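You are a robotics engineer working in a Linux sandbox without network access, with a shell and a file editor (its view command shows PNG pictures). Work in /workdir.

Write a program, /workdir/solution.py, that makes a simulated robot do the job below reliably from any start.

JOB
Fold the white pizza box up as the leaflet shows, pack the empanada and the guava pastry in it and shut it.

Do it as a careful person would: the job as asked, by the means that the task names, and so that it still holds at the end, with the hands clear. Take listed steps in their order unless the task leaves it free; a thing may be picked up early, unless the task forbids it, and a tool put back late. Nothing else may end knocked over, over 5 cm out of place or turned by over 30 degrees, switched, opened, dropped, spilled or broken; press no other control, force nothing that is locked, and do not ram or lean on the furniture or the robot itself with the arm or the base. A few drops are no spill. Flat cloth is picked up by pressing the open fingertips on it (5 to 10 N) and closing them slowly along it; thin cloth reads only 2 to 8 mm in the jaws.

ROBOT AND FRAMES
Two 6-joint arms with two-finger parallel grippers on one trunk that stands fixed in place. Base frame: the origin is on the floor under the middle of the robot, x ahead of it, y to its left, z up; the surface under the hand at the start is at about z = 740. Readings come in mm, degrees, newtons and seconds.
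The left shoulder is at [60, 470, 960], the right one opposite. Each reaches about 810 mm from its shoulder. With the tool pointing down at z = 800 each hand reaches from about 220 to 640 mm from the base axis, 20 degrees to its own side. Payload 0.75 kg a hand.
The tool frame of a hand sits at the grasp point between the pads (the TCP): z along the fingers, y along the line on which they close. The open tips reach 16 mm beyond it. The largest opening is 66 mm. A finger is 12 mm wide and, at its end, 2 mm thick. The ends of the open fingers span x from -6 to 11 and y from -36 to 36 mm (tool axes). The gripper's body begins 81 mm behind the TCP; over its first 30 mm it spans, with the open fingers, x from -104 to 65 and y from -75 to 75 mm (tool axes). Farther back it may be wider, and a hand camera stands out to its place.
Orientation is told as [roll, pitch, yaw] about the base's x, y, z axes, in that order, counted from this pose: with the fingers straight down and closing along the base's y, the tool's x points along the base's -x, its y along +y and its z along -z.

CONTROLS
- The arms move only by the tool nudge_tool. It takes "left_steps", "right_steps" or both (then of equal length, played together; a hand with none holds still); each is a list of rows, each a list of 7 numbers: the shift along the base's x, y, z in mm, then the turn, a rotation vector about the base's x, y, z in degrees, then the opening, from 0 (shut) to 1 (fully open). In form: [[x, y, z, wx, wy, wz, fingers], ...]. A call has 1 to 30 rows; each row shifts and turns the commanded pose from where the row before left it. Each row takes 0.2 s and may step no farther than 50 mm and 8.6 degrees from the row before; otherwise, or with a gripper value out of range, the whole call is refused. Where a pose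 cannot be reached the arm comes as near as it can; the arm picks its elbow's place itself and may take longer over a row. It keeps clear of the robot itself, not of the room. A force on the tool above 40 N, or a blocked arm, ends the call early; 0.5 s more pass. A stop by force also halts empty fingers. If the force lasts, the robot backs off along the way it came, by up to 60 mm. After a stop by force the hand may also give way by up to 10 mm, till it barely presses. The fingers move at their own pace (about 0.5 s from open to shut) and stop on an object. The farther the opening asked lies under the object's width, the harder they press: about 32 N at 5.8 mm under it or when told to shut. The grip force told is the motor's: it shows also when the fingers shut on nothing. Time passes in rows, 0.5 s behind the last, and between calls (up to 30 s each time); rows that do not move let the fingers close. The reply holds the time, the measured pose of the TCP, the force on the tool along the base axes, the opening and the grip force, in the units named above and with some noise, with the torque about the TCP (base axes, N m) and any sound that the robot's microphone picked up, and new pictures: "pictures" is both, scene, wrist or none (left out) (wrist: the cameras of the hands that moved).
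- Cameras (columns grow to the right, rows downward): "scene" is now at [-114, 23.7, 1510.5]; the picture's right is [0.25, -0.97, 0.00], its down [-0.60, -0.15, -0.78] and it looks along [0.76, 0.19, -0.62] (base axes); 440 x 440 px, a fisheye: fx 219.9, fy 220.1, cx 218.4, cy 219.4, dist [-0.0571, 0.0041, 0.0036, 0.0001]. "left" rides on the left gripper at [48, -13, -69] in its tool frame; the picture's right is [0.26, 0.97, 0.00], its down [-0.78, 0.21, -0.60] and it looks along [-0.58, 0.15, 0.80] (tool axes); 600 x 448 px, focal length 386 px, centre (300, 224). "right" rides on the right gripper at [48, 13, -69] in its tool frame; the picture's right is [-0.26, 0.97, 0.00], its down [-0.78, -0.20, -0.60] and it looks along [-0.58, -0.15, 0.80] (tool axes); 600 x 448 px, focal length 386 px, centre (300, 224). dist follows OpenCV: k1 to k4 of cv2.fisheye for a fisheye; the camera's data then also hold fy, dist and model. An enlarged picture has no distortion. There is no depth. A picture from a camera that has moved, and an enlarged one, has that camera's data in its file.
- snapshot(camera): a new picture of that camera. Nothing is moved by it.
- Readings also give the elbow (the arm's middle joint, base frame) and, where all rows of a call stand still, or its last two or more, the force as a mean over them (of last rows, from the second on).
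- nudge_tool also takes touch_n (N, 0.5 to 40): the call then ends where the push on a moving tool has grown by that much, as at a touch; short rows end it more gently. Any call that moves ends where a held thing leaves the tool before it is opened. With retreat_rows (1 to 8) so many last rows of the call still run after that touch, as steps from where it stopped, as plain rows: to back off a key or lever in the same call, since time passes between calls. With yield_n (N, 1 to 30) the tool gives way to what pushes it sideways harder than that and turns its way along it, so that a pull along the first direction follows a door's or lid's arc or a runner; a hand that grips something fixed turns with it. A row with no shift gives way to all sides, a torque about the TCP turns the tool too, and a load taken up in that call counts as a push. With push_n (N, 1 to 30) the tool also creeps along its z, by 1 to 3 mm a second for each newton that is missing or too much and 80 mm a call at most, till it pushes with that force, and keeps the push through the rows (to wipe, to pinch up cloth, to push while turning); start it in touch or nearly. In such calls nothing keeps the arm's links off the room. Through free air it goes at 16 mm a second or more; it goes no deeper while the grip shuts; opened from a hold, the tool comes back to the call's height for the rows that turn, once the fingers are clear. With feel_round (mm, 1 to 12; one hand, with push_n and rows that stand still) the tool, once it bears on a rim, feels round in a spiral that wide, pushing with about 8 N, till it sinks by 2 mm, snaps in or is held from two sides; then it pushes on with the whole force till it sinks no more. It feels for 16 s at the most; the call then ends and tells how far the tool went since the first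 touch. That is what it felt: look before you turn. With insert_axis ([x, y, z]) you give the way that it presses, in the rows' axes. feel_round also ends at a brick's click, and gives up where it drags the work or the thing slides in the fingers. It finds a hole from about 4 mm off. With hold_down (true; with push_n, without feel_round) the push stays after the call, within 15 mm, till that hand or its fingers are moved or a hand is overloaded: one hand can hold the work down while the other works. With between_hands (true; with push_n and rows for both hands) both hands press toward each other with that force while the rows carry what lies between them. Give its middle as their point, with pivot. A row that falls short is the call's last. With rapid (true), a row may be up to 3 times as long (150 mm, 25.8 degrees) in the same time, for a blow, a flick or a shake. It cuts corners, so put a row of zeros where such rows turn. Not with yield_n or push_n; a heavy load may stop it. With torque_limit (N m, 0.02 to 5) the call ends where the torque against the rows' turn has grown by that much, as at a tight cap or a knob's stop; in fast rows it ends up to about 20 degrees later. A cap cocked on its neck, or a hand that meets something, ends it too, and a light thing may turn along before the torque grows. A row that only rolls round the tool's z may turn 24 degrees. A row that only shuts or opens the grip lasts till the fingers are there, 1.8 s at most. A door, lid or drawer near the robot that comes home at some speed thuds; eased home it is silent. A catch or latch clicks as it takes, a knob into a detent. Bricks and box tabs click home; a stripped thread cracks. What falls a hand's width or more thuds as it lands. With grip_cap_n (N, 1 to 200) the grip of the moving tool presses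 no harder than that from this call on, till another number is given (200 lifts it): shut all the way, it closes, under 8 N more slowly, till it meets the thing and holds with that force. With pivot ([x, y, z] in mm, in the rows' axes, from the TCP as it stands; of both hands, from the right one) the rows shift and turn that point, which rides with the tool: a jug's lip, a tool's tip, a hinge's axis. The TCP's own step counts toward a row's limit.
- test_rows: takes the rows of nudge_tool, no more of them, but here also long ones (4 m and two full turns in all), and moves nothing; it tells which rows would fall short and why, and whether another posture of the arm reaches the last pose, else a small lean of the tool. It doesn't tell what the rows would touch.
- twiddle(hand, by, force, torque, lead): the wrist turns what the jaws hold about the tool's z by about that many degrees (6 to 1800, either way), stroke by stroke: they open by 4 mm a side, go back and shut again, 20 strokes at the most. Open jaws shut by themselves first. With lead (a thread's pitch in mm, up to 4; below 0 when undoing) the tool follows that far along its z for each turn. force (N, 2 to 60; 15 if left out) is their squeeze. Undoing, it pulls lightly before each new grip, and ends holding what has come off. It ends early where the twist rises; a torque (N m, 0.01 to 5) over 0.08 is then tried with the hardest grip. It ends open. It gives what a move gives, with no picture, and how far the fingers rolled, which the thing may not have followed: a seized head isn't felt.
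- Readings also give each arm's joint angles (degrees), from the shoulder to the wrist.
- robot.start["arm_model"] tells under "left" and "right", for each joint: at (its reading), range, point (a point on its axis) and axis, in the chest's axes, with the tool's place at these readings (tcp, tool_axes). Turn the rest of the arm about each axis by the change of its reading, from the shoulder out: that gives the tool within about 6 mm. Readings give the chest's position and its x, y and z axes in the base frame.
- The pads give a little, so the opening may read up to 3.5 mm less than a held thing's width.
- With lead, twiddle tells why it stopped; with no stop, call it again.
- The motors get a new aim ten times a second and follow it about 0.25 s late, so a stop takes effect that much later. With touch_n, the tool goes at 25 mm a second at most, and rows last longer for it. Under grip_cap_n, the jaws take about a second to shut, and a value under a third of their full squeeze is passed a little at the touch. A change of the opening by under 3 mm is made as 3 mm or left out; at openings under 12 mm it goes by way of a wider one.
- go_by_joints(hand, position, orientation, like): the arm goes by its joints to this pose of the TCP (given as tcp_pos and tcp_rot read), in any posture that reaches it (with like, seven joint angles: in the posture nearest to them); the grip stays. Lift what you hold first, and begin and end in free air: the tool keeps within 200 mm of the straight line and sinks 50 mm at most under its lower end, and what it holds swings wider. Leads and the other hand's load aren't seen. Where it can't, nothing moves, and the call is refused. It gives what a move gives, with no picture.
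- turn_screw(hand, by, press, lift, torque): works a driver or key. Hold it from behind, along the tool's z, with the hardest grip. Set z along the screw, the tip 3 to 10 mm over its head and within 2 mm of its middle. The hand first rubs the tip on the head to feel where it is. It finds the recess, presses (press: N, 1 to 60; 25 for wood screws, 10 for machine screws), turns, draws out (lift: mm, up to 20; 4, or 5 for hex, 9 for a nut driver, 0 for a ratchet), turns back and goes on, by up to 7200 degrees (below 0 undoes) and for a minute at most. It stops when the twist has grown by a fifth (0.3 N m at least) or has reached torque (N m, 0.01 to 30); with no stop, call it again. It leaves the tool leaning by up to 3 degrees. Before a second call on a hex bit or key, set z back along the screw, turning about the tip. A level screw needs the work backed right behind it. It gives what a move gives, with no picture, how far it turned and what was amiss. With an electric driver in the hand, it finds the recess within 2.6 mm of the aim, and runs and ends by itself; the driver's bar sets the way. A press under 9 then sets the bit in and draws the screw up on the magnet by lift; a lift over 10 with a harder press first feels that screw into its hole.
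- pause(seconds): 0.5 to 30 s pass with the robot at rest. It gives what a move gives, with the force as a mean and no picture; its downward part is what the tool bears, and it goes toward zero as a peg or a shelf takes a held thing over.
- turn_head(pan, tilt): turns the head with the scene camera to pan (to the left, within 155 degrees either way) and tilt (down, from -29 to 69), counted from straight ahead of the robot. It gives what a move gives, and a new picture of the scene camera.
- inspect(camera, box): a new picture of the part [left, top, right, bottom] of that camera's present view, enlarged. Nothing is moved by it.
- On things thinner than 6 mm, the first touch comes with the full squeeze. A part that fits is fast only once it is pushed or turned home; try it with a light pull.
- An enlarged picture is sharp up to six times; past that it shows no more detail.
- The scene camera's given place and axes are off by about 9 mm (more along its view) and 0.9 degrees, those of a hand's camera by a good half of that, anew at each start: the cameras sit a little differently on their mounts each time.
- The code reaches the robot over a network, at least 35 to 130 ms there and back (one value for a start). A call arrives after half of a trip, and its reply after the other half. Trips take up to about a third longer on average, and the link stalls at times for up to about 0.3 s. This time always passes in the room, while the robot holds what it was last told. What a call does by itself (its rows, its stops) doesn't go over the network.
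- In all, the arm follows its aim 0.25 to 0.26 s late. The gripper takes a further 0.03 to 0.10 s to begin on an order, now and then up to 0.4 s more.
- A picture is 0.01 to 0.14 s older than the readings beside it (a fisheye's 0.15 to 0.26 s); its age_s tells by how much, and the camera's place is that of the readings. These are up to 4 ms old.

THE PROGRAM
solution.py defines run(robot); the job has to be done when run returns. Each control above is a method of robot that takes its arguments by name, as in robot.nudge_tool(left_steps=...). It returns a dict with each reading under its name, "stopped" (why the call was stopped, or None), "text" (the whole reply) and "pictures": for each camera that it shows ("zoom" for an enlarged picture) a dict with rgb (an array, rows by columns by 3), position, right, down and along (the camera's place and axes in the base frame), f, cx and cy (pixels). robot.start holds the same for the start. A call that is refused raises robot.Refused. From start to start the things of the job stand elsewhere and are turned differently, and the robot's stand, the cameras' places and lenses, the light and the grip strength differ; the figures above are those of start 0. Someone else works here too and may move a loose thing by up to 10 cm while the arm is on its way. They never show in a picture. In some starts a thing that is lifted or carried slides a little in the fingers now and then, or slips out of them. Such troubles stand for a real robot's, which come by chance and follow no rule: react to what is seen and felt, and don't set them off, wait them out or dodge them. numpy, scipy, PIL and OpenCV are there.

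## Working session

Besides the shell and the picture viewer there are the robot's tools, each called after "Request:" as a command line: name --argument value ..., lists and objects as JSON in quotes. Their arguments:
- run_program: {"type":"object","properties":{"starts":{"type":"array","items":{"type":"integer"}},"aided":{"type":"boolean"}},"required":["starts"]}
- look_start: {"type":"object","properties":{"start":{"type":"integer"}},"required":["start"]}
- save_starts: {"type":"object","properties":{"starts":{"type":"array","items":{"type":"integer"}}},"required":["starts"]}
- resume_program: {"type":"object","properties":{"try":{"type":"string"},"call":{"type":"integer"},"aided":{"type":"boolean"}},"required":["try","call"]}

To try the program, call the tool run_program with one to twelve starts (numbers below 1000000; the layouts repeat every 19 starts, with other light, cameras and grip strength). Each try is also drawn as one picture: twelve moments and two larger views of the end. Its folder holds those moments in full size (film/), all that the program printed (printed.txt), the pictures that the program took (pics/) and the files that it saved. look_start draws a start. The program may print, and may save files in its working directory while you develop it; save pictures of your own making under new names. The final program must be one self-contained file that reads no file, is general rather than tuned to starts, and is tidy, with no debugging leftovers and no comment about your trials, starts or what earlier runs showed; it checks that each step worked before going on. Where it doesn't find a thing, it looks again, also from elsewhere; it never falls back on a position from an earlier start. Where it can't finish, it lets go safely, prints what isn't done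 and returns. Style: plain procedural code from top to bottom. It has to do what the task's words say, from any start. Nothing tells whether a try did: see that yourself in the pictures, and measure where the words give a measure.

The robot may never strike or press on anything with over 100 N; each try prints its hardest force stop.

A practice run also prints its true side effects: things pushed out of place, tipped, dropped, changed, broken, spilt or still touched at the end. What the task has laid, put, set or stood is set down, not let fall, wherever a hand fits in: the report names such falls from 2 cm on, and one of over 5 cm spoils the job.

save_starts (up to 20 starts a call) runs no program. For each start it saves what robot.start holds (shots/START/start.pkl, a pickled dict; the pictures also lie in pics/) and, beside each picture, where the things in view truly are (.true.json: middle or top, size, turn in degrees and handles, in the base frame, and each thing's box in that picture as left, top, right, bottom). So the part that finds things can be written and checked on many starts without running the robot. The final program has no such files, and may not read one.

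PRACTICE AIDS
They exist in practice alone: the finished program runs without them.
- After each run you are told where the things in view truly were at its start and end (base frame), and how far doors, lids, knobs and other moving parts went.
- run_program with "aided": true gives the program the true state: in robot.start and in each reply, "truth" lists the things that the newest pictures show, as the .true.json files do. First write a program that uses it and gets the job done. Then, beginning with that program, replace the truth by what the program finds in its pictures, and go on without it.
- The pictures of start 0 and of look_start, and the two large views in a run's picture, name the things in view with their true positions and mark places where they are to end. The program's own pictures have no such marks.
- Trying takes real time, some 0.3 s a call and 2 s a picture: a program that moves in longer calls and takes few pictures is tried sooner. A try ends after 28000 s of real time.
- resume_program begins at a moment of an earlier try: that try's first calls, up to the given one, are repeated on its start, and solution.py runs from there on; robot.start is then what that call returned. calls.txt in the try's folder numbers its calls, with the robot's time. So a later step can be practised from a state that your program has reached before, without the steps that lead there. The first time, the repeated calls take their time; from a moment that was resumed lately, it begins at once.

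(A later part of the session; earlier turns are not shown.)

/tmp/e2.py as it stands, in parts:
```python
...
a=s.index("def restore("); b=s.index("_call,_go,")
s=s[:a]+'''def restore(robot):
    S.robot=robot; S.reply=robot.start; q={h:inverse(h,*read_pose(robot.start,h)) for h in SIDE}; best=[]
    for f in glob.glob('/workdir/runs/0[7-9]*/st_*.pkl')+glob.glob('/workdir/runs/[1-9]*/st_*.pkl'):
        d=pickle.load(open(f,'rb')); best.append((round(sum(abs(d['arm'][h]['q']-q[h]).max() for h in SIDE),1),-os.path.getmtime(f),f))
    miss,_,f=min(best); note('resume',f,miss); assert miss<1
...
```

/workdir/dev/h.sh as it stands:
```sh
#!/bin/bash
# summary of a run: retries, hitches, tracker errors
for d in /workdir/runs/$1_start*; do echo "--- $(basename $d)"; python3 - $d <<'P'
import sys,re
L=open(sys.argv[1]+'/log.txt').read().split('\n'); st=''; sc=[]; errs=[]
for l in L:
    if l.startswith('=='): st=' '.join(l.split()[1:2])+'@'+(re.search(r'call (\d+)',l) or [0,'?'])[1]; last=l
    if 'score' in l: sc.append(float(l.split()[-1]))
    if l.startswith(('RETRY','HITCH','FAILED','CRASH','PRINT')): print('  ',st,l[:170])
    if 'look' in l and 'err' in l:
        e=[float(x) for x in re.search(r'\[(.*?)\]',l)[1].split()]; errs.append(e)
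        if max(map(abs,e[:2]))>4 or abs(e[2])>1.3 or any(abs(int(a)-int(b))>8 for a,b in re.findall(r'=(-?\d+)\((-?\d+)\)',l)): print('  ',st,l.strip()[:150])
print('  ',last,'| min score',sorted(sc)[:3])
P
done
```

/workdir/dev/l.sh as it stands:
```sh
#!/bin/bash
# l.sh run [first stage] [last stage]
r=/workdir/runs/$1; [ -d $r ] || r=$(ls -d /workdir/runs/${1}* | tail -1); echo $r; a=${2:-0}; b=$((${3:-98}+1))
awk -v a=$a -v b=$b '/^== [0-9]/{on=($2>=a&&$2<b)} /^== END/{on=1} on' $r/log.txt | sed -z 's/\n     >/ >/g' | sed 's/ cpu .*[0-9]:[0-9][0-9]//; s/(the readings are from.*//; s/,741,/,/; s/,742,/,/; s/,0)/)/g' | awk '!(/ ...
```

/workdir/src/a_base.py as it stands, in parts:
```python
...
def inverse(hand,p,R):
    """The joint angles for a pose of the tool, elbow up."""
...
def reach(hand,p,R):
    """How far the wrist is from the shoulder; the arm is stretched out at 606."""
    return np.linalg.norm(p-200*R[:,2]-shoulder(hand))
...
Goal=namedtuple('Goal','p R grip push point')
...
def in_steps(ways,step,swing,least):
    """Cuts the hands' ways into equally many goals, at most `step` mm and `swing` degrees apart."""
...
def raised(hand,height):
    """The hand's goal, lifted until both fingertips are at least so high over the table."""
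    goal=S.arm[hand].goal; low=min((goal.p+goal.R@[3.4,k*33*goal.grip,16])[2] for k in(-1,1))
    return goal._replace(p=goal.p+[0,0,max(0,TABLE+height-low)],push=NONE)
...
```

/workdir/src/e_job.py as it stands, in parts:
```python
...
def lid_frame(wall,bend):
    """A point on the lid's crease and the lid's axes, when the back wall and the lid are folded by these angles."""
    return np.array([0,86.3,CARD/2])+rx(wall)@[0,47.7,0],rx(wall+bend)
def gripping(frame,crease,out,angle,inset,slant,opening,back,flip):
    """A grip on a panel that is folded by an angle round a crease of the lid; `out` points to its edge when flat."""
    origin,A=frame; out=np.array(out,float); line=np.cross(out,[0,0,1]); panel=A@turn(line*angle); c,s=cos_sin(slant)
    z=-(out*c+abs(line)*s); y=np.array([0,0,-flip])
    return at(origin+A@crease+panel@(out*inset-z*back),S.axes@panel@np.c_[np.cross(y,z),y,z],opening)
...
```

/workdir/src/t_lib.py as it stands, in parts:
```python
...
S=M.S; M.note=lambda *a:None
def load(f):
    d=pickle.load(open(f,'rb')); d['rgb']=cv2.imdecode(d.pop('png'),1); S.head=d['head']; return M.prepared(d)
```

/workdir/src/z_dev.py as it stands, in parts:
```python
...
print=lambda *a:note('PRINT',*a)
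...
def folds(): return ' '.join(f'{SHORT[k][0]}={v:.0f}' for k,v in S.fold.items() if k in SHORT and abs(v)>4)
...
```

```bash
cd /workdir; dev/h.sh 083 | grep -v ' look ' ; for s in 12 15; do dev/l.sh 083_start$s 8 8 | grep -v 'slide\|drag\|look' | head -32; done
```

```text
--- 083_start1
   2@35 RETRY fold the near side wall
   7@111 HITCH raise the front wall crease_ridge:13 the inner wall is not in the jaws
   7@111 RETRY raise the front wall
   7@111 HITCH raise the front wall crease_ridge:13 the inner wall is not in the jaws
   7@111 RETRY raise the front wall
   8@177 HITCH roll the front wall in creep:4 stopped in row 2 (right hand): the force on the tool passed its limit at 40 N (the readings are from after the stop); the commanded p
   8@177 RETRY roll the front wall in
   == END call 343 t 709.70 23:34:16 | min score [0.15, 0.19, 0.21]
--- 083_start10
   7@102 HITCH raise the front wall crease_ridge:8 stopped in row 7 (left hand): the force on the tool passed its limit at 45 N (the readings are from after the stop); the command
   7@102 RETRY raise the front wall
   8@144 HITCH roll the front wall in creep:4 stopped in row 2 (right hand): the force on the tool passed its limit at 40 N (the readings are from after the stop); the commanded p
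   8@144 RETRY roll the front wall in
   == END call 311 t 642.50 23:32:50 | min score [0.21, 0.22, 0.23]
--- 083_start12
   11@195 HITCH raise the back wall raise_back:14 stopped in row 6 (left hand): the force on the tool passed its limit at 40 N (the readings are from after the stop); the commanded
   11@195 RETRY raise the back wall
   11@195 HITCH raise the back wall raise_back:18 stopped in row 11 (left hand): the force on the tool passed its limit at 40 N (the readings are from after the stop); the commande
   11@195 RETRY raise the back wall
   11@195 HITCH raise the back wall raise_back:18 stopped in row 13 (left hand): the force on the tool passed its limit at 40 N (the readings are from after the stop); the commande
   11@195 FAILED raise the back wall
   == 11 raise the back wall call 195 t 409.60 cpu 27.40 23:22:06 | min score [0.18, 0.2, 0.2]
--- 083_start15
   8@118 HITCH roll the front wall in creep:4 stopped in row 2 (right hand): the force on the tool passed its limit at 40 N (the readings are from after the stop); the commanded p
   8@118 RETRY roll the front wall in
   12@207 HITCH fold the near wing fold_wing:7 a pose was out of reach
   12@207 RETRY fold the near wing
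   12@207 HITCH fold the near wing fold_wing:7 a pose was out of reach
   12@207 RETRY fold the near wing
   12@207 HITCH fold the near wing fold_wing:7 a pose was out of reach
   12@207 FAILED fold the near wing
   == 12 fold the near wing call 207 t 441.60 cpu 25.78 23:23:57 | min score [0.15, 0.17, 0.2]
--- 083_start4
   1@21 RETRY fold the far side wall
   2@64 RETRY fold the near side wall
   == END call 320 t 700.20 23:35:13 | min score [0.17, 0.17, 0.18]
--- 083_start9
   7@108 HITCH raise the front wall crease_ridge:8 stopped in row 6 (left hand): the force on the tool passed its limit at 41 N (the readings are from after the stop); the command
   7@108 RETRY raise the front wall
   8@150 HITCH roll the front wall in creep:4 stopped in row 2 (left hand): the force on the tool passed its limit at 42 N (the readings are from after the stop); the commanded po
   8@150 RETRY roll the front wall in
   8@150 HITCH roll the front wall in creep:4 stopped in row 1 (right hand): the force on the tool passed its limit at 40 N (the readings are from after the stop); the commanded p
   8@150 RETRY roll the front wall in
   8@150 HITCH roll the front wall in creep:4 stopped in row 1 (right hand): the force on the tool passed its limit at 40 N (the readings are from after the stop); the commanded p
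   8@150 FAILED roll the front wall in
   == 8 roll the front wall in call 150 t 326.20 cpu 20.41 23:17:35 | min score [0.15, 0.21, 0.22]
/workdir/runs/083_start12
== 8 roll the front wall in call 136 t 297.80
143 pin:4 l 1,42,4 e 1,-0,1 F -5,7,27 w0/26
145 roll_front:10 r 3,-141,62 e 3,-0,0 F -5,-6,3 w50/0 > box=(329,79,-2)
146 creep:4 r 1,-129,60 e 1,-1,-1 F -5,-9,4 w50/0
147 creep:4 r 0,-102,70 e 1,-0,-3 F -6,-9,3 w50/0 > LFE=79 FW=55 WT=59
148 creep:4 r -1,-84,71 e -0,-1,-3 F -6,-10,3 w50/0 > LFE=83 RFE=83 FW=66 WT=63
149 creep:4 r -1,-64,67 e -1,1,-1 F 1,-0,4 w37/1 > RS=79 LFE=97 RFE=96 FW=86 WT=57
150 creep:4 r -1,-57,60 e -1,2,-2 F -5,-10,5 w37/0 > LS=81 RS=82 LFE=105 RFE=104 FW=91 WT=64 IW=4
151 creep:4 r -0,-56,55 e -1,3,-1 F -4,-9,6 w37/0 > LS=84 RS=84 WT=72 IW=6
152 creep:4 r -0,-58,48 e -1,2,-3 F -5,-9,6 w34/1 > LS=89 RS=89 LFE=96 RFE=99 FW=88 WT=87 IW=8
153 creep:4 r -0,-59,41 e -2,-0,-5 F -5,-10,6 w34/1 > RS=91 LFE=90 RFE=94 WT=97 IW=12
154 creep:4 r 0,-59,36 e -1,-0,-5 F -7,-12,10 w32/1 > IW=21
155 creep:4 r 1,-61,31 e -1,-1,-4 F -7,-14,11 w28/3 > RFE=92 IW=34
157 creep:4 l 1,43,4 e 1,-0,1 F 2,3,32 w0/26
157 creep:4 r 0,-65,23 e -1,-1,-4 F 1,2,8 w26/2 > RFE=90 FW=90 IW=50
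157 creep:4 r 0,-65,23 e -1,-1,-4 F 1,2,8 w26/2
158 creep:4 r -0,-70,22 e -1,1,-2 F -3,-7,8 w19/16 > IW=59
159 seat:1 r -1,-79,12 e -1,1,0 F -8,-14,4 w28/1
160 seat:2 r -0,-84,15 e -0,-1,3 F 4,12,0 w9/33 > RS=89 WT=69 IW=111
161 <genexpr>:0 r -1,-84,14 e -1,1,2 F 6,13,3 w9/13
162 <genexpr>:0 r -0,-84,13 e -0,1,1 F 3,6,15 w9/10 > WT=80 IW=101
163 roll_front:19 r -1,-85,12 e -1,-2,-4 F 7,14,-5 w33/0
164 roll_front:20 r 16,-449,155 e -2,2,1 F 8,4,-3 w33/0
   seen [330.3  78.9  -2.1] FW=91 WT=95 LS=90 LBE=58 LFE=86 RS=90 RBE=56 RFE=86
/workdir/runs/083_start15
== 8 roll the front wall in call 118 t 274.20
125 pin:4 l -3,45,0 e -3,3,-2 F -5,6,23 w0/24
127 roll_front:10 r -0,-141,64 e -0,0,2 F -4,-6,3 w50/0
128 creep:4 r 1,-127,61 e 1,1,-0 F -6,-7,2 w50/0
129 creep:4 r -2,-102,70 e -1,0,-2 F -5,-8,3 w50/0 > LFE=80 FW=56 WT=58
130 creep:4 r -2,-84,70 e -3,0,-3 F -6,-9,2 w50/0 > RS=77 LFE=84 RFE=83 FW=68 WT=62
131 creep:4 r -2,-64,65 e -4,2,-3 F -1,-2,5 w37/1 > LFE=97 RFE=98 FW=85
132 creep:4 r -1,-56,60 e -5,3,-3 F -5,-10,4 w37/0 > LS=82 RS=81 LFE=106 RFE=108 FW=91 WT=65 IW=4
133 creep:4 r -1,-56,56 e -5,5,-2 F -5,-8,5 w37/0 > LS=84 RS=83 WT=70
134 creep:4 r -1,-56,53 e -5,6,1 F -7,-9,11 w35/3 > RS=85 IW=10
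135 creep:4 r -1,-56,50 e -5,7,7 F -10,-13,19 w35/1 > LS=86 IW=19
136 creep:4 r -0,-56,47 e -4,7,15 F -15,-23,26 w33/5 > LS=88 RS=88 IW=25
137 creep:4 r 0,-57,44 e 0,0,0 F 5,6,4 w34/4 > LFE=93 RFE=94 WT=80 IW=21
HITCH roll the front wall in creep:4 stopped in row 2 (right hand): the force on the tool passed its limit at 40 N 
138 let_go:6 l -4,41,3 e -0,-3,3 F 0,-2,8 w11/0 > LFE=90 RFE=92 FW=88 WT=84 box=(327,84,-1)
142 let_go:6 r 1,-57,44 e 0,1,0 F 3,3,3 w45/0 > RFE=89 FW=86 WT=82 IW=18
143 let_go:7 r -0,-75,100 e -0,-2,-1 F 6,11,-4 w45/0 > RS=83 LFE=84 RFE=81 FW=51 WT=53 IW=12 box=(326,96,-1)
RETRY roll the front wall in
   seen [329.9  97.8  -1.3] FW=50 WT=34 LS=88 LBE=57 LFE=86 LW=-5 RS=82 RBE=57 RFE=82
153 pin:4 l -3,45,0 e -3,3,-3 F -2,2,18 w0/23
155 roll_front:10 r -0,-122,73 e -0,-1,0 F -4,-6,3 w50/0
156 creep:4 r -0,-110,67 e -0,-0,-1 F -5,-6,3 w50/0
157 creep:4 r -0,-99,69 e -0,0,-2 F -5,-8,2 w50/0 > LS=86 FW=55
158 creep:4 r -1,-84,71 e -1,-0,-3 F -6,-8,2 w50/0 > RS=80 LFE=86 RFE=84 FW=65 WT=55
159 creep:4 r -2,-65,66 e -3,0,-2 F 0,-1,4 w37/1 > LFE=88 RFE=91 FW=83
160 creep:4 r -2,-57,60 e -4,2,-3 F -5,-9,4 w37/0 > LFE=94 RFE=101 FW=89 WT=60 IW=14
161 creep:4 r -1,-56,54 e -5,2,-3 F -6,-10,6 w35/2 > RS=84 WT=67 IW=18
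162 creep:4 r -2,-57,47 e -6,2,-6 F -5,-8,4 w34/0 > LS=88 RS=88 RFE=96 WT=80 IW=21
163 creep:4 r -1,-59,40 e -5,1,-9 F -6,-8,6 w34/1 > LFE=90 RFE=90 WT=92
164 creep:4 r -1,-58,36 e -5,1,-8 F -5,-8,6 w32/1 > LS=90 RS=90 WT=97 IW=25
165 creep:4 r -0,-60,33 e -4,1,-5 F -8,-9,8 w29/2 > IW=31
```

```bash
cd /workdir; cat src/dry.py | head -100; grep -n "fold_wing:7\|text:" runs/083_start15/log.txt | tail -8 | cut -c1-400
```

```text
"""usage: dry.py first last [v] [start]; dry run of the steps with a fake robot: reach, joints, clearances"""
import sys,numpy as np,importlib.util,os,json,cv2
from scipy.spatial import cKDTree
os.chdir('/tmp')
spec=importlib.util.spec_from_file_location('sol','/workdir/solution.py'); M=importlib.util.module_from_spec(spec); spec.loader.exec_module(M)
S=M.S; STAND=float(os.environ.get('STAND',515)); V='v' in sys.argv
def box(x,y,z,s=9):
    g=[np.linspace(a,b,max(2,int((b-a)/s)+1)) for a,b in(x,y,z)]
    P=np.stack(np.meshgrid(*g),-1).reshape(-1,3)
    return P[((P==P.min(0))|(P==P.max(0))).any(1)]
BODY={h:np.vstack([box((-32,30),(-60,60),(-106,-81)),box((-24,24),(-75,75),(-104,-81)),box((-104,-58),(-21,21),(-125,-88)),box((-60,-30),(-12,12),(-135,-110)),box((36,65),(13*s-12,13*s+12),(-100,-62)),box((-30,30),(-30,30),(-215,-111),14)]) for h,s in M.SIDE.items()}
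def fingers(g,z0=16):
    Z=np.arange(z0,-81,-6.); F=[]
    x0,x1,t=(np.interp(-Z,[-16,-5,6,20,40,60,80],v) for v in([-1.5,-5,-9,-14,-20,-25,-28],[8.3,10,13,15,18,20,20],[2,6.5,11,17,26,35,42]))
    return np.array([(x,k*(33*g+y),z) for k in(-1,1) for i,z in enumerate(Z) for x in np.linspace(x0[i],x1[i],4) for y in(0,t[i])])
def cloud(h,p,R,g):
    q=M.inverse(h,p,R); P=M.chain(h,q)[0]; ring=np.vstack([np.eye(3),-np.eye(3)])*28
    return np.vstack([np.vstack([BODY[h],fingers(g)])@R.T+p,(np.linspace(P[2],P[3],12)[:,None]+ring).reshape(-1,3)]),q
FLAT={}
for k,(_,_,_,poly) in M.PANELS.items():
    p=np.array(poly,np.float32); Q=np.stack(np.meshgrid(*[np.linspace(a,b,int((b-a)/4)+2) for a,b in zip(p.min(0),p.max(0))]),-1).reshape(-1,2)
    Q=Q[[cv2.pointPolygonTest(p,(float(x),float(y)),False)>=0 for x,y in Q]]; FLAT[k]=np.c_[Q,np.full(len(Q),1.45)]
def card():
    C={k:FLAT[k]@A.T+t.T-[0,0,740] for k in FLAT for A,t in[M.panel_pose(k,{**S.fold,'x':0,'y':0,'yaw':0})]}; C={k:v[v[:,2]>8] for k,v in C.items()}
    return np.vstack(list(C.values())+[[[0,0,-999]]]),sum([[k]*len(v) for k,v in C.items()],[])+['floor']
T=[0]
def check(way):
    n=len(next(iter(way.values()))); rep={h:dict(reach=0,near=999,plate=999,stand=999,low=999,q=[M.inverse(h,*S.arm[h].goal[:2])],card=(999,'')) for h in way}; gap=999
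    CP,names=card(); tree=cKDTree(CP)
    for i in range(n):
        C={}
        for h,a in S.arm.items():
            p,R,g=(way[h][i] if h in way else a.goal)[:3]; C[h],q=cloud(h,p,R,g)
            if h in way:
                r=rep[h]; P=C[h]; d=M.reach(h,p,R); r['reach']=max(r['reach'],d); r['near']=min(r['near'],d); r['q'].append(q)
                r['plate']=min(r['plate'],np.hypot(np.maximum(P[:,0]-184,0),np.maximum(P[:,2]-833,0)).min())
                k=(P[:,2]<1005)&(P[:,1]>-110); r['stand']=min(r['stand'],(STAND+.48*(P[k,2]-740)-P[k,0]).min() if k.any() else 999)
                B=P[:len(BODY[h])]; r['low']=min(r['low'],B[:,2].min()-740)
                d,j=tree.query((np.vstack([BODY[h],fingers(g,-35)])@R.T+p-M.on_box(0,0,0))@S.axes,distance_upper_bound=30)
                if d.min()<r['card'][0]: r['card']=(d.min(),M.SHORT.get(names[j[d.argmin()]],'-')[0])
        gap=min(gap,cKDTree(C['left']).query(C['right'],distance_upper_bound=99)[0].min())
    out=f'{T[0]:5.1f} {S.tag:15s} n{n:<3d} gap{min(gap,99):3.0f}{"!" if gap<12 else " "}'
    for h,r in rep.items():
        if 'QMAX' in os.environ: q=np.array(r['q']); print('MAX',S.tag,h[0],r['reach'],-r['near'],q[:,1].max(),abs(q[:,3]).max(),q[:,4].max(),abs(q[:,5]).max(),-r['stand'],-r['plate'])
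        q=np.array(r['q']); bad=abs(np.diff(q,axis=0)).max()>28 or abs(q[:,5]).max()>170 or abs(q[:,3]).max()>170 or q[:,4].max()>125 or q[:,4].min()<10
        out+=f" | {h[0]} r{r['near']:.0f}{'!' if r['near']<125 else ''}-{r['reach']:.0f}{'!' if r['reach']>592 else ''} pl{r['plate']:.0f}{'!' if r['plate']<6 else ''} st{r['stand']:.0f}{'!' if r['stand']<6 else ''} lo{r['low']:.0f} {r['card'][1]}{r['card'][0]:.0f}{'!' if r['card'][0]<5 else ''} q{np.round(q[-1]).astype(int)}{f'! dq{abs(np.diff(q,axis=0)).max():.0f} q5min{q[:,4].min():.0f}' if bad else ''}".replace('  ',' ')
    if '!' in out or V: print(out)
M.DRY=True; M.save=lambda *a:None; M.note=lambda *a:print(*a[:3],'t=%.0f'%T[0]) if a[0] in('==','HITCH','FAILED') and (V or a[0]!='==') else None
_cp=M.clear_place
def clear_place(x):
    t=_cp(x)
    if t[1]>150: print('   place',t)
    return t
M.clear_place=clear_place
_steps=M.in_steps
def in_steps(*a): w=_steps(*a); check(w); return w
M.in_steps=in_steps
_rows=M.rows_for
def rows_for(h,goals):
    a=S.arm[h]; top=0; R=M.JOINT_RANGE.copy(); M.JOINT_RANGE[:]=[[-999],[999]]; out=[]
    for g in goals: out+=_rows(h,[g]); top=max(top,M.inverse(h,*a.command)[1])
    M.JOINT_RANGE[:]=R
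    if top>66 and M.in_steps is in_steps: print(f'      {S.tag} {h} q2 command {top:.1f}')
    return out
M.rows_for=rows_for
def call(name,**kw):
    S.n+=1
    if name=='nudge_tool': T[0]+=.6+.2*len(kw.get('left_steps') or kw['right_steps'])
    if name=='pause': T[0]+=kw['seconds']
    for h,a in S.arm.items(): a.q=M.inverse(h,*a.goal[:2])-a.offset
    S.reply=dict(stopped=None,text='click',right_grip_width=52,left_grip_width=2,left_wrist_force=[0,0,7],right_wrist_force=[0,0,7]); return S.reply
M.call=call
def setup(start):
    Tr={t['name']:t for c in('scene','right','left') for t in json.load(open(f'/workdir/shots/{start}/pics/000_{c}.true.json'))['things']}
    pl=lambda n:np.array([*Tr[n]['centre'][:2],Tr[n]['yaw']])
    food={'empanada':pl('empanada'),'pastry':pl('guava pastry')}
    M.survey_food=lambda *a:food; M.find_food=lambda c,floor=4:{k:(v,0) for k,v in food.items()} if floor==4 else {k:([*M.on_box(u,2,0)[:2],90],0) for k,u in(('empanada',33),('pastry',-35))}
    M.true_camera=M.hand_picture=M.head_picture=lambda *a:None
    M.find_blank=lambda:None if hasattr(S,'box') else M.set_box(pl('white pizza box'))
    def cal():
        M.step_back('left','right')
        for lean,toward,roll,distance,v in((5,90,75,330,70),(12,150,35,270,60),(15,20,110,280,90)):
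            M.hurry(**{hand:M.view_pose(hand,M.on_box(0,50-s*v,0),M.upright(lean,toward*s,roll*s),distance) for hand,s in M.SIDE.items()})
        M.step_back('left','right'); return True
    M.calibrate=cal
import pickle
first,last=int(sys.argv[1]),int(sys.argv[2]); starts=[int(x) for x in sys.argv[3:] if x.isdigit()] or [9]
for start in starts:
    vars(S).clear(); T[0]=0; setup(start); robot=type('R',(),{'start':pickle.load(open(f'/workdir/shots/{start}/start.pkl','rb'))})
    M.in_steps=_steps; V0=V; V=False
    if first: M.dev_run(robot,0,first-1)
    if 'BOX' in os.environ: M.WORK_PLACE=eval(os.environ['BOX']); M.set_box(M.WORK_PLACE)
    M.in_steps=in_steps; V=V0; M.restore=lambda *a:None
    M.dev_run(robot,first,last); print('start',start,'time %.0f'%T[0])
315:   text: heard: click, click
378:   text: left hand out of reach, approached as far as the arm can: row 20 (row 20: joint 6 at its end (1 is at the shoulder); short by 11.0 mm and 7.0 degrees)
379:208 fold_wing:7 l -98,209,238 e 0,0,0 F 5,-3,4 w66/0
380:HITCH fold the near wing fold_wing:7 a pose was out of reach
393:   text: left hand out of reach, approached as far as the arm can: row 5 (row 5: joint 6 at its end (1 is at the shoulder); short by 31.0 mm and 8.0 degrees)
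394:HITCH fold the near wing fold_wing:7 a pose was out of reach
405:   text: left hand out of reach, approached as far as the arm can: row 4 (row 4: joint 6 at its end (1 is at the shoulder); short by 28.0 mm and 3.0 degrees)
406:HITCH fold the near wing fold_wing:7 a pose was out of reach
```

```bash
cd /workdir; sed -n 368,392p runs/083_start15/log.txt | cut -c1-220; ls runs/083_start15 | head -20; grep -n "^20[6-9]" runs/083_start15/calls.txt | cut -c1-300
```

```text
201 raise_back:21 l -1,4,199 e -1,3,-4 F -12,20,-7 w2/30
     > LBE=89 BW=75 LID=46 FLAP=-1
203 raise_back:23 l 1,125,213 e 1,-1,-0 F 10,-8,1 w2/30
     > LBE=87 BW=47 LID=40
204 raise_back:24 l -1,127,215 e -1,1,1 F 6,-6,-1 w66/0
     > BW=38
   score 0.33
   seen [333.9  81.2  -1.3] FW=90 WT=90 BW=38 LID=40 LS=90 LBE=87 LFE=90 RS=90 RBE=92 RFE=90
   look raise_back:26 err [ 0.3 -1.1  0.3]
== 12 fold the near wing call 207 t 441.60 cpu 25.78 23:23:57
   text: left hand out of reach, approached as far as the arm can: row 20 (row 20: joint 6 at its end (1 is at the shoulder); short by 11.0 mm and 7.0 degrees)
208 fold_wing:7 l -98,209,238 e 0,0,0 F 5,-3,4 w66/0
HITCH fold the near wing fold_wing:7 a pose was out of reach
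209 let_go:6 l -96,219,235 e 2,10,-2 F -0,-2,-7 w66/0
214 let_go:6 r -1,-17,3 e -0,0,0 F -3,-4,4 w12/0
215 let_go:7 r 1,-37,60 e 1,1,1 F 6,10,-4 w12/0
216 let_go:8 r 3,-450,156 e 1,1,2 F 8,3,0 w12/0
RETRY fold the near wing
   score 0.30
   seen [334.4  81.   -1.1] FW=90 WT=90 BW=39 LID=39 LS=90 LBE=87 LFE=90 RS=90 RBE=93 RFE=90
   look dev_run:10 err [ 0.2 -0.9  0.6]
219 pin:4 r -1,-15,3 e -1,-1,-0 F -6,-10,22 w0/24
     > BW=36 box=(330,82,741,-1,0)
   score 0.34
   look look_again:2 err [ 0.3 -1.1  0.3]
calls.txt
film
film.png
left_016.pkl
left_017.pkl
left_018.pkl
log.txt
pics
printed.txt
right_016.pkl
right_017.pkl
right_018.pkl
solution.py
st_0.pkl
st_118.pkl
st_176.pkl
st_185.pkl
st_191.pkl
st_207.pkl
st_21.pkl
206:206 441.6 s nudge_tool
207:207 441.8 s inspect
208:208 447.2 s nudge_tool
209:209 448.4 s nudge_tool
```

```bash
cd /workdir/src; cat t_lib.py; cat > /tmp/w.py <<'E'
import sys; sys.path.insert(0,'/workdir/src')
from t_lib import *
import pickle,numpy as np
for run,n in(('083_start15',207),):
    d=pickle.load(open(f'/workdir/runs/{run}/st_{n}.pkl','rb'))
    for k,v in d.items(): setattr(S,k,{h:M.SimpleNamespace(**dict(a,goal=M.Goal(*a['goal']))) for h,a in v.items()} if k=='arm' else v)
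    print(S.box,M.folds(),S.arm['left'].offset)
    side=-1; frame=M.lid_frame(S.fold['back'],S.fold['lid']); start=S.fold['wing',side]
    def grip(angle,opening,back=0): return M.gripping(frame,[77.5*side,128,0],[side,0,0],angle,24,64,opening,back,side)
    G=M.in_steps({'left':[M.raised('left',290),grip(start,1,65),grip(start,1)]+[grip(a,0) for a in np.linspace(start,160,8)[1:]]},40,7.8,1)['left']
    for g in G: print(g.p,M.inverse('left',g.p,g.R),round(M.reach('left',g.p,g.R)))
E
python3 /tmp/w.py
```

```text
import sys,numpy as np,importlib.util,pickle,glob,cv2,os,time
spec=importlib.util.spec_from_file_location('sol','/workdir/solution.py'); M=importlib.util.module_from_spec(spec); spec.loader.exec_module(M)
S=M.S; M.note=lambda *a:None
def load(f):
    d=pickle.load(open(f,'rb')); d['rgb']=cv2.imdecode(d.pop('png'),1); S.head=d['head']; return M.prepared(d)
[333.9  81.2  -1.3] FW=90 WT=90 BW=38 LID=40 LS=90 LBE=87 LFE=90 RS=90 RBE=92 RFE=90 [ 0.7  0.6 -0.5 -1.  -1.2 -1.3]
[ 339.8  429.5 1047.7] [  6.1 -14.7 108.1   3.   86.3   4.9] 402
[ 334.6  422.8 1044.3] [  6.3 -15.3 109.4   4.8  85.9  12.2] 397
[ 329.2  416.2 1041. ] [  6.6 -16.  110.8   6.5  85.3  19.5] 391
[ 323.7  409.5 1037.5] [  6.8 -16.9 112.5   8.3  84.4  26.8] 385
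[ 318.1  402.7 1034.1] [  7.1 -18.  114.3  10.1  83.3  34.1] 377
[ 312.4  396.  1030.6] [  7.5 -19.2 116.2  11.8  81.9  41.4] 369
[ 306.6  389.2 1027.2] [  8.  -20.6 118.3  13.4  80.3  48.7] 360
[ 300.7  382.3 1023.7] [  8.6 -22.1 120.5  15.   78.5  56.2] 351
[ 294.7  375.3 1020.2] [  9.5 -23.8 122.8  16.3  76.5  63.9] 341
[ 288.6  368.2 1016.7] [ 10.7 -25.6 125.1  17.5  74.3  71.8] 331
[ 282.4  361.1 1013.2] [ 12.1 -27.4 127.4  18.3  71.9  80.1] 321
[ 276.2  353.8 1009.7] [ 14.  -29.3 129.8  18.9  69.3  88.8] 310
[ 270.   346.4 1006.2] [ 16.3 -31.2 132.   19.   66.5  98.1] 300
[ 263.7  338.9 1002.7] [ 19.2 -33.1 134.2  18.5  63.6 108.2] 290
[257.5 331.3 999.2] [ 22.7 -34.9 136.2  17.3  60.5 119.2] 280
[251.2 323.6 995.8] [ 26.9 -36.5 138.1  15.2  57.4 131.3] 272
[245.  315.7 992.3] [ 31.7 -37.7 139.7  12.1  54.4 144.6] 264
[238.8 307.7 988.9] [ 37.2 -38.6 141.    7.8  51.7 159.3] 258
[232.6 299.7 985.5] [ 43.1 -38.9 142.    2.5  49.5 175.2] 253
[226.6 291.5 982.2] [  49.2  -38.6  142.7   -3.6   48.1 -168.1] 249
[220.6 283.2 978.9] [  55.2  -37.7  143.    -9.8   47.6 -151.2] 248
[214.6 274.9 975.6] [  60.9  -36.1  142.9  -15.7   48.  -134.8] 249
[208.8 266.5 972.3] [  66.   -34.1  142.4  -20.6   49.  -119.4] 251
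[203.1 258.1 969.1] [  70.5  -31.6  141.6  -24.5   50.5 -105.1] 255
[197.5 249.6 965.9] [ 74.3 -28.8 140.4 -27.3  52.2 -92.2] 261
[211.6 243.  937.3] [ 70.8 -23.5 142.6 -29.6  44.1 -91. ] 250
[225.7 236.5 908.8] [ 67.8 -17.2 144.1 -33.5  36.1 -88.2] 243
[226.2 232.  909.7] [ 69.2 -14.7 141.  -32.9  40.5 -80.6] 258
[226.9 227.6 910.6] [ 70.  -12.1 137.8 -31.6  44.7 -74.2] 273
[227.7 223.2 911.5] [ 70.3  -9.5 134.5 -29.8  48.7 -68.5] 288
[230.  219.3 912.2] [ 69.9  -7.  131.1 -27.7  52.4 -63.6] 304
[232.4 215.5 913. ] [ 69.2  -4.5 127.7 -25.4  55.9 -59. ] 319
[234.9 211.8 913.8] [ 68.3  -2.1 124.4 -23.   59.3 -54.5] 334
[238.5 209.1 914.3] [ 67.    0.1 121.2 -20.5  62.4 -50.4] 348
[242.2 206.5 914.8] [ 65.5   2.3 118.  -18.1  65.4 -46.2] 362
[246.1 204.1 915.3] [ 63.8   4.3 115.  -15.5  68.3 -42.1] 374
[250.5 203.  915.5] [ 62.    6.2 112.4 -13.   70.9 -38.1] 385
[254.9 202.1 915.7] [ 60.    7.9 109.8 -10.5  73.2 -34. ] 395
[259.4 201.3 915.8] [ 58.    9.5 107.5  -7.9  75.4 -29.8] 405
[263.9 202.  915.6] [ 55.8  10.9 105.7  -5.3  77.3 -25.6] 412
[268.4 202.8 915.4] [ 53.6  12.1 104.1  -2.7  78.8 -21.4] 418
[272.8 203.8 915.2] [ 51.4  13.1 102.8  -0.1  80.2 -17.1] 423
[276.7 206.2 914.7] [ 49.1  13.8 102.1   2.6  81.1 -12.8] 426
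[280.4 208.7 914.2] [ 46.8  14.4 101.7   5.2  81.7  -8.5] 427
[284.1 211.3 913.6] [ 44.5  14.8 101.5   7.9  82.1  -4.1] 428
[286.7 215.  912.9] [ 42.3  14.8 102.   10.6  82.    0.2] 426
[289.2 218.7 912.1] [ 40.   14.7 102.8  13.2  81.6   4.5] 423
[291.5 222.6 911.3] [ 37.7  14.4 103.9  15.9  81.    8.8] 419
```

```bash
cd /workdir; dev/l.sh 083_start12 11 11 | head -50; dev/l.sh 083_start10 11 11
```

```text
/workdir/runs/083_start12
== 11 raise the back wall call 195 t 409.60
196 raise_back:5 l -3,343,18 e -3,-0,-2 F 3,0,4 w66/0
197 touch_down:2 l -2,343,0 e -2,-0,-0 F -5,2,19 w66/0
198 raise_back:8 l 1,335,1 e 1,6,2 F -6,17,3 w66/0
199 raise_back:10 l -0,278,140 e -0,2,3 F -3,5,-2 w66/0 > LID=43 FLAP=7
200 raise_back:11 l -2,350,24 e -2,0,-1 F -6,-3,4 w66/0 > LID=13 FLAP=1
   seen [329.7  76.9   1.6] FW=90 WT=90 LID=13 LS=90 LBE=89 LFE=90 RS=90 RBE=89 RFE=90
   look raise_back:12 err [ 0.4 -0.   0. ]
202 raise_back:14 l 0,310,27 e 0,0,0 F 1,-2,1 w66/0
HITCH raise the back wall raise_back:14 stopped in row 6 (left hand): the force on the tool passed its limit at 40 N 
RETRY raise the back wall
   seen [329.3  75.6   1.5] FW=90 WT=90 LID=13 LS=90 LBE=90 LFE=90 RS=90 RBE=90 RFE=90
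   look dev_run:10 err [ 0.1  0.1 -0. ]
212 pin:4 r -0,-14,2 e -0,-0,-0 F 2,2,26 w0/26
   look look_again:2 err [ 0.3 -0.1 -0.1]
214 raise_back:18 l 5,331,52 e 0,0,0 F -2,-2,0 w66/0
HITCH raise the back wall raise_back:18 stopped in row 11 (left hand): the force on the tool passed its limit at 40 N 
216 let_go:7 l 3,380,73 e -1,0,-1 F -1,-3,-5 w66/0 > box=(330,78,1)
RETRY raise the back wall
   seen [330.3  76.9   1.6] FW=90 WT=90 LID=13 LS=90 LBE=90 LFE=90 RS=90 RBE=90 RFE=90
   look dev_run:10 err [ 0.4  0.3 -0.1]
224 pin:4 r -1,-17,3 e -1,-3,-0 F -6,-12,26 w0/26
   look look_again:2 err [ 0.2 -0.3  0. ]
226 raise_back:18 l -2,343,53 e 0,0,0 F -4,-4,2 w66/0
HITCH raise the back wall raise_back:18 stopped in row 13 (left hand): the force on the tool passed its limit at 40 N 
FAILED raise the back wall
/workdir/runs/083_start10
== 11 raise the back wall call 217 t 432.60
218 raise_back:5 l -3,342,18 e -3,-1,-2 F 4,0,4 w66/0
219 touch_down:2 l -0,344,-1 e -0,1,-1 F 1,-0,16 w66/0
220 raise_back:8 l -0,335,-1 e -0,6,0 F -5,19,6 w66/0
221 raise_back:10 l 1,279,140 e 1,3,2 F -2,6,1 w66/0 > LID=43 FLAP=4
222 raise_back:11 l -2,351,24 e -2,1,-1 F -5,-3,2 w66/0 > LID=15 FLAP=1
   seen [335.8  80.6   3.7] FW=90 WT=90 LID=14 LS=90 LBE=91 LFE=90 RS=90 RBE=90 RFE=90
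   look raise_back:12 err [ 0.7 -0.1  0.3]
224 raise_back:14 l -3,281,101 e -3,1,-2 F 7,1,-7 w66/1 > BW=2 LID=22
225 raise_back:19 l -2,274,111 e -2,1,-2 F 6,3,-4 w2/33 > BW=6 LID=31
226 raise_back:20 l -0,61,177 e -0,4,-6 F -4,12,-4 w2/33 > BW=16 LID=97
227 raise_back:21 l -0,6,196 e -0,5,-7 F -9,21,-6 w2/33 > BW=71 LID=52 FLAP=-2
229 raise_back:23 l -1,127,212 e -1,1,-2 F 9,-8,1 w2/33 > BW=45 LID=43 FLAP=-0
230 raise_back:24 l -1,126,214 e -1,-0,1 F 1,-2,-4 w66/0 > BW=36
   seen [335.8  80.    3.6] FW=90 WT=90 BW=36 LID=43 LS=90 LBE=90 LFE=90 RS=90 RBE=90 RFE=90
   look raise_back:26 err [ 0.7 -1.1  0. ]
== END call 311 t 642.50 23:32:50
```

```bash
cd /workdir; for s in 1 4 9 10 12 15; do echo "-- $s"; dev/l.sh 083_start$s 1 7 | grep -E 'scoop:7|scoop:11|fold_wall:8|RETRY' | cut -c1-100; done
```

```text
-- 1
27 scoop:7 l 118,12,26 e 2,4,4 F 21,-3,-4 w66/0 > RS=32 box=(332,156,2)
29 scoop:11 l 122,8,4 e -0,-0,3 F 20,-7,-4 w66/0 > RS=12
30 fold_wall:8 l 103,9,32 e -2,1,2 F 18,-8,-3 w66/0 > RS=55
48 scoop:7 l -119,17,20 e -3,5,-3 F -16,5,-9 w66/0 > LS=23 box=(412,153,-1)
50 scoop:11 l -122,13,2 e -2,1,1 F -15,9,5 w66/1
51 fold_wall:8 l -108,13,31 e -3,1,1 F -10,2,-5 w66/0 > LS=46
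RETRY fold the near side wall
119 scoop:7 r 21,-172,40 e 1,-1,-1 F -3,-12,-2 w66/0 > FW=10 WT=17 IW=14
121 scoop:11 r 18,-170,4 e -2,7,4 F -6,-8,4 w66/0
RETRY raise the front wall
141 scoop:7 r 11,-161,45 e -9,10,3 F -8,-12,-2 w66/0 > WT=2
143 scoop:11 r 24,-182,0 e 4,-7,-0 F -12,-32,14 w66/2 > box=(343,161,1)
RETRY raise the front wall
163 scoop:7 r 7,-165,44 e -3,5,2 F -7,-18,1 w66/0 > FW=11 WT=29 IW=13
165 scoop:11 r 8,-172,0 e -2,3,-0 F -7,-13,10 w66/0
-- 4
34 scoop:7 l 99,1,18 e -17,-7,-5 F 9,-7,-6 w66/0 > RS=6
36 scoop:11 l 112,5,0 e -6,-3,-0 F 13,-7,-0 w66/0
37 fold_wall:8 l 87,3,27 e -8,-5,-3 F 10,-8,-4 w66/0 > RS=5
RETRY fold the far side wall
56 scoop:7 l 115,11,26 e 0,3,4 F 18,-1,-2 w66/1 > RS=44
58 scoop:11 l 116,8,-2 e -3,0,-2 F 17,-7,-4 w66/1 > RS=24
59 fold_wall:8 l 92,7,21 e -7,-1,-9 F 15,-10,-11 w66/0 > RS=67
89 scoop:7 l -100,14,31 e 15,2,8 F -1,1,-6 w66/0 > box=(404,148,0)
91 scoop:11 l -125,12,-2 e -7,0,-3 F -19,11,10 w66/0
92 fold_wall:8 l -97,14,35 e 7,2,5 F -1,1,-6 w66/0 > LS=3
RETRY fold the near side wall
105 scoop:7 l -114,16,26 e 1,4,4 F -15,6,-3 w66/1 > LS=37 box=(405,141,-3)
107 scoop:11 l -118,13,-0 e 0,1,-1 F -9,4,3 w66/1 > LS=16
108 fold_wall:8 l -99,14,30 e 2,2,-1 F -4,-0,-10 w66/0 > LS=58
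166 scoop:7 r -2,-171,44 e -2,1,2 F -2,-8,-4 w66/0 > FW=11 WT=20 IW=14
168 scoop:11 r -4,-172,2 e -4,5,2 F -4,-7,5 w66/0 > FW=4 WT=8 IW=2
-- 9
34 scoop:7 l 119,10,25 e 3,2,3 F 19,-5,-4 w66/0 > RS=31 box=(338,144,0)
36 scoop:11 l 123,7,2 e 1,-1,1 F 23,-8,-2 w66/0 > RS=11
37 fold_wall:8 l 106,7,30 e 1,-1,0 F 20,-7,-2 w66/0 > RS=51
55 scoop:7 l -119,16,19 e -4,4,-3 F -18,7,-7 w66/0 > LS=23 box=(414,145,-3)
57 scoop:11 l -124,10,1 e -4,-2,0 F -19,12,8 w66/0
58 fold_wall:8 l -107,9,32 e -1,-3,2 F -8,1,-6 w66/0 > LS=51
116 scoop:7 r -2,-164,45 e -7,8,3 F -0,0,-5 w66/0
118 scoop:11 r 8,-184,-1 e 3,-9,-1 F -14,-32,17 w66/0
RETRY raise the front wall
136 scoop:7 r -3,-165,47 e -3,6,6 F -2,-6,-4 w66/0 > FW=12 WT=26 IW=15
138 scoop:11 r -4,-172,-1 e -4,3,-1 F -5,-9,8 w66/0
-- 10
28 scoop:7 l 120,11,27 e 4,3,4 F 21,-4,-3 w66/0 > RS=35
30 scoop:11 l 124,7,3 e -0,-1,2 F 20,-10,-3 w66/0 > RS=16
31 fold_wall:8 l 105,6,30 e -2,-2,-0 F 19,-11,-3 w66/1 > RS=56
55 scoop:7 l -117,17,21 e -2,5,-2 F -17,6,-6 w66/0 > LS=26 box=(413,144,-1)
57 scoop:11 l -121,11,1 e -3,-1,0 F -15,5,4 w66/0
58 fold_wall:8 l -105,11,31 e -1,-1,1 F -9,4,-6 w66/0 > LS=50
110 scoop:7 r -1,-169,45 e -1,3,4 F -1,-6,-5 w66/0 > FW=10 WT=24 IW=15
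112 scoop:11 r 6,-185,2 e 6,-9,2 F -10,-31,11 w66/0 > box=(341,143,1)
RETRY raise the front wall
130 scoop:7 r -2,-165,44 e -2,6,2 F 1,-5,-5 w66/0 > FW=12 WT=29 IW=13
132 scoop:11 r -3,-168,5 e -3,7,4 F -5,-8,4 w66/0 > FW=4
-- 12
34 scoop:7 l 119,11,25 e 4,3,2 F 21,-3,-4 w66/0 > RS=31 box=(327,147,1)
36 scoop:11 l 123,7,3 e 1,-1,2 F 20,-9,-4 w66/0 > RS=12
37 fold_wall:8 l 107,7,31 e 0,-1,1 F 19,-9,-3 w66/1 > RS=51
67 scoop:7 l -117,15,22 e -1,3,-0 F -5,1,-8 w66/0 > LS=17 box=(420,146,-2)
69 scoop:11 l -122,10,1 e -4,-2,1 F -19,9,4 w66/0
70 fold_wall:8 l -104,10,33 e 0,-2,3 F -8,-1,-5 w66/0 > LS=52
122 scoop:7 r -2,-169,44 e -2,2,2 F -2,-9,-4 w66/1 > FW=9 WT=24 IW=15
124 scoop:11 r 1,-176,-0 e 1,-0,-1 F -4,-9,4 w66/0
-- 15
28 scoop:7 l 117,11,24 e 1,3,2 F 22,-6,-3 w66/0 > RS=34 box=(334,145,3)
30 scoop:11 l 121,8,-1 e 1,0,-2 F 24,-10,-4 w66/0 > RS=13
31 fold_wall:8 l 103,8,27 e -1,0,-3 F 19,-9,-5 w66/0 > RS=54
49 scoop:7 l -117,18,22 e -1,6,-1 F -17,7,-6 w66/0 > LS=30 box=(406,147,-2)
51 scoop:11 l -123,13,-1 e -4,1,-2 F -18,11,10 w66/0
52 fold_wall:8 l -103,12,31 e 1,-0,1 F -6,-1,-8 w66/1 > LS=54
104 scoop:7 r -3,-169,46 e -3,3,4 F -2,-7,-5 w66/1 > FW=11 WT=24 IW=15
106 scoop:11 r -6,-171,1 e -6,5,1 F -4,-8,4 w66/1 > FW=3 WT=9
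```

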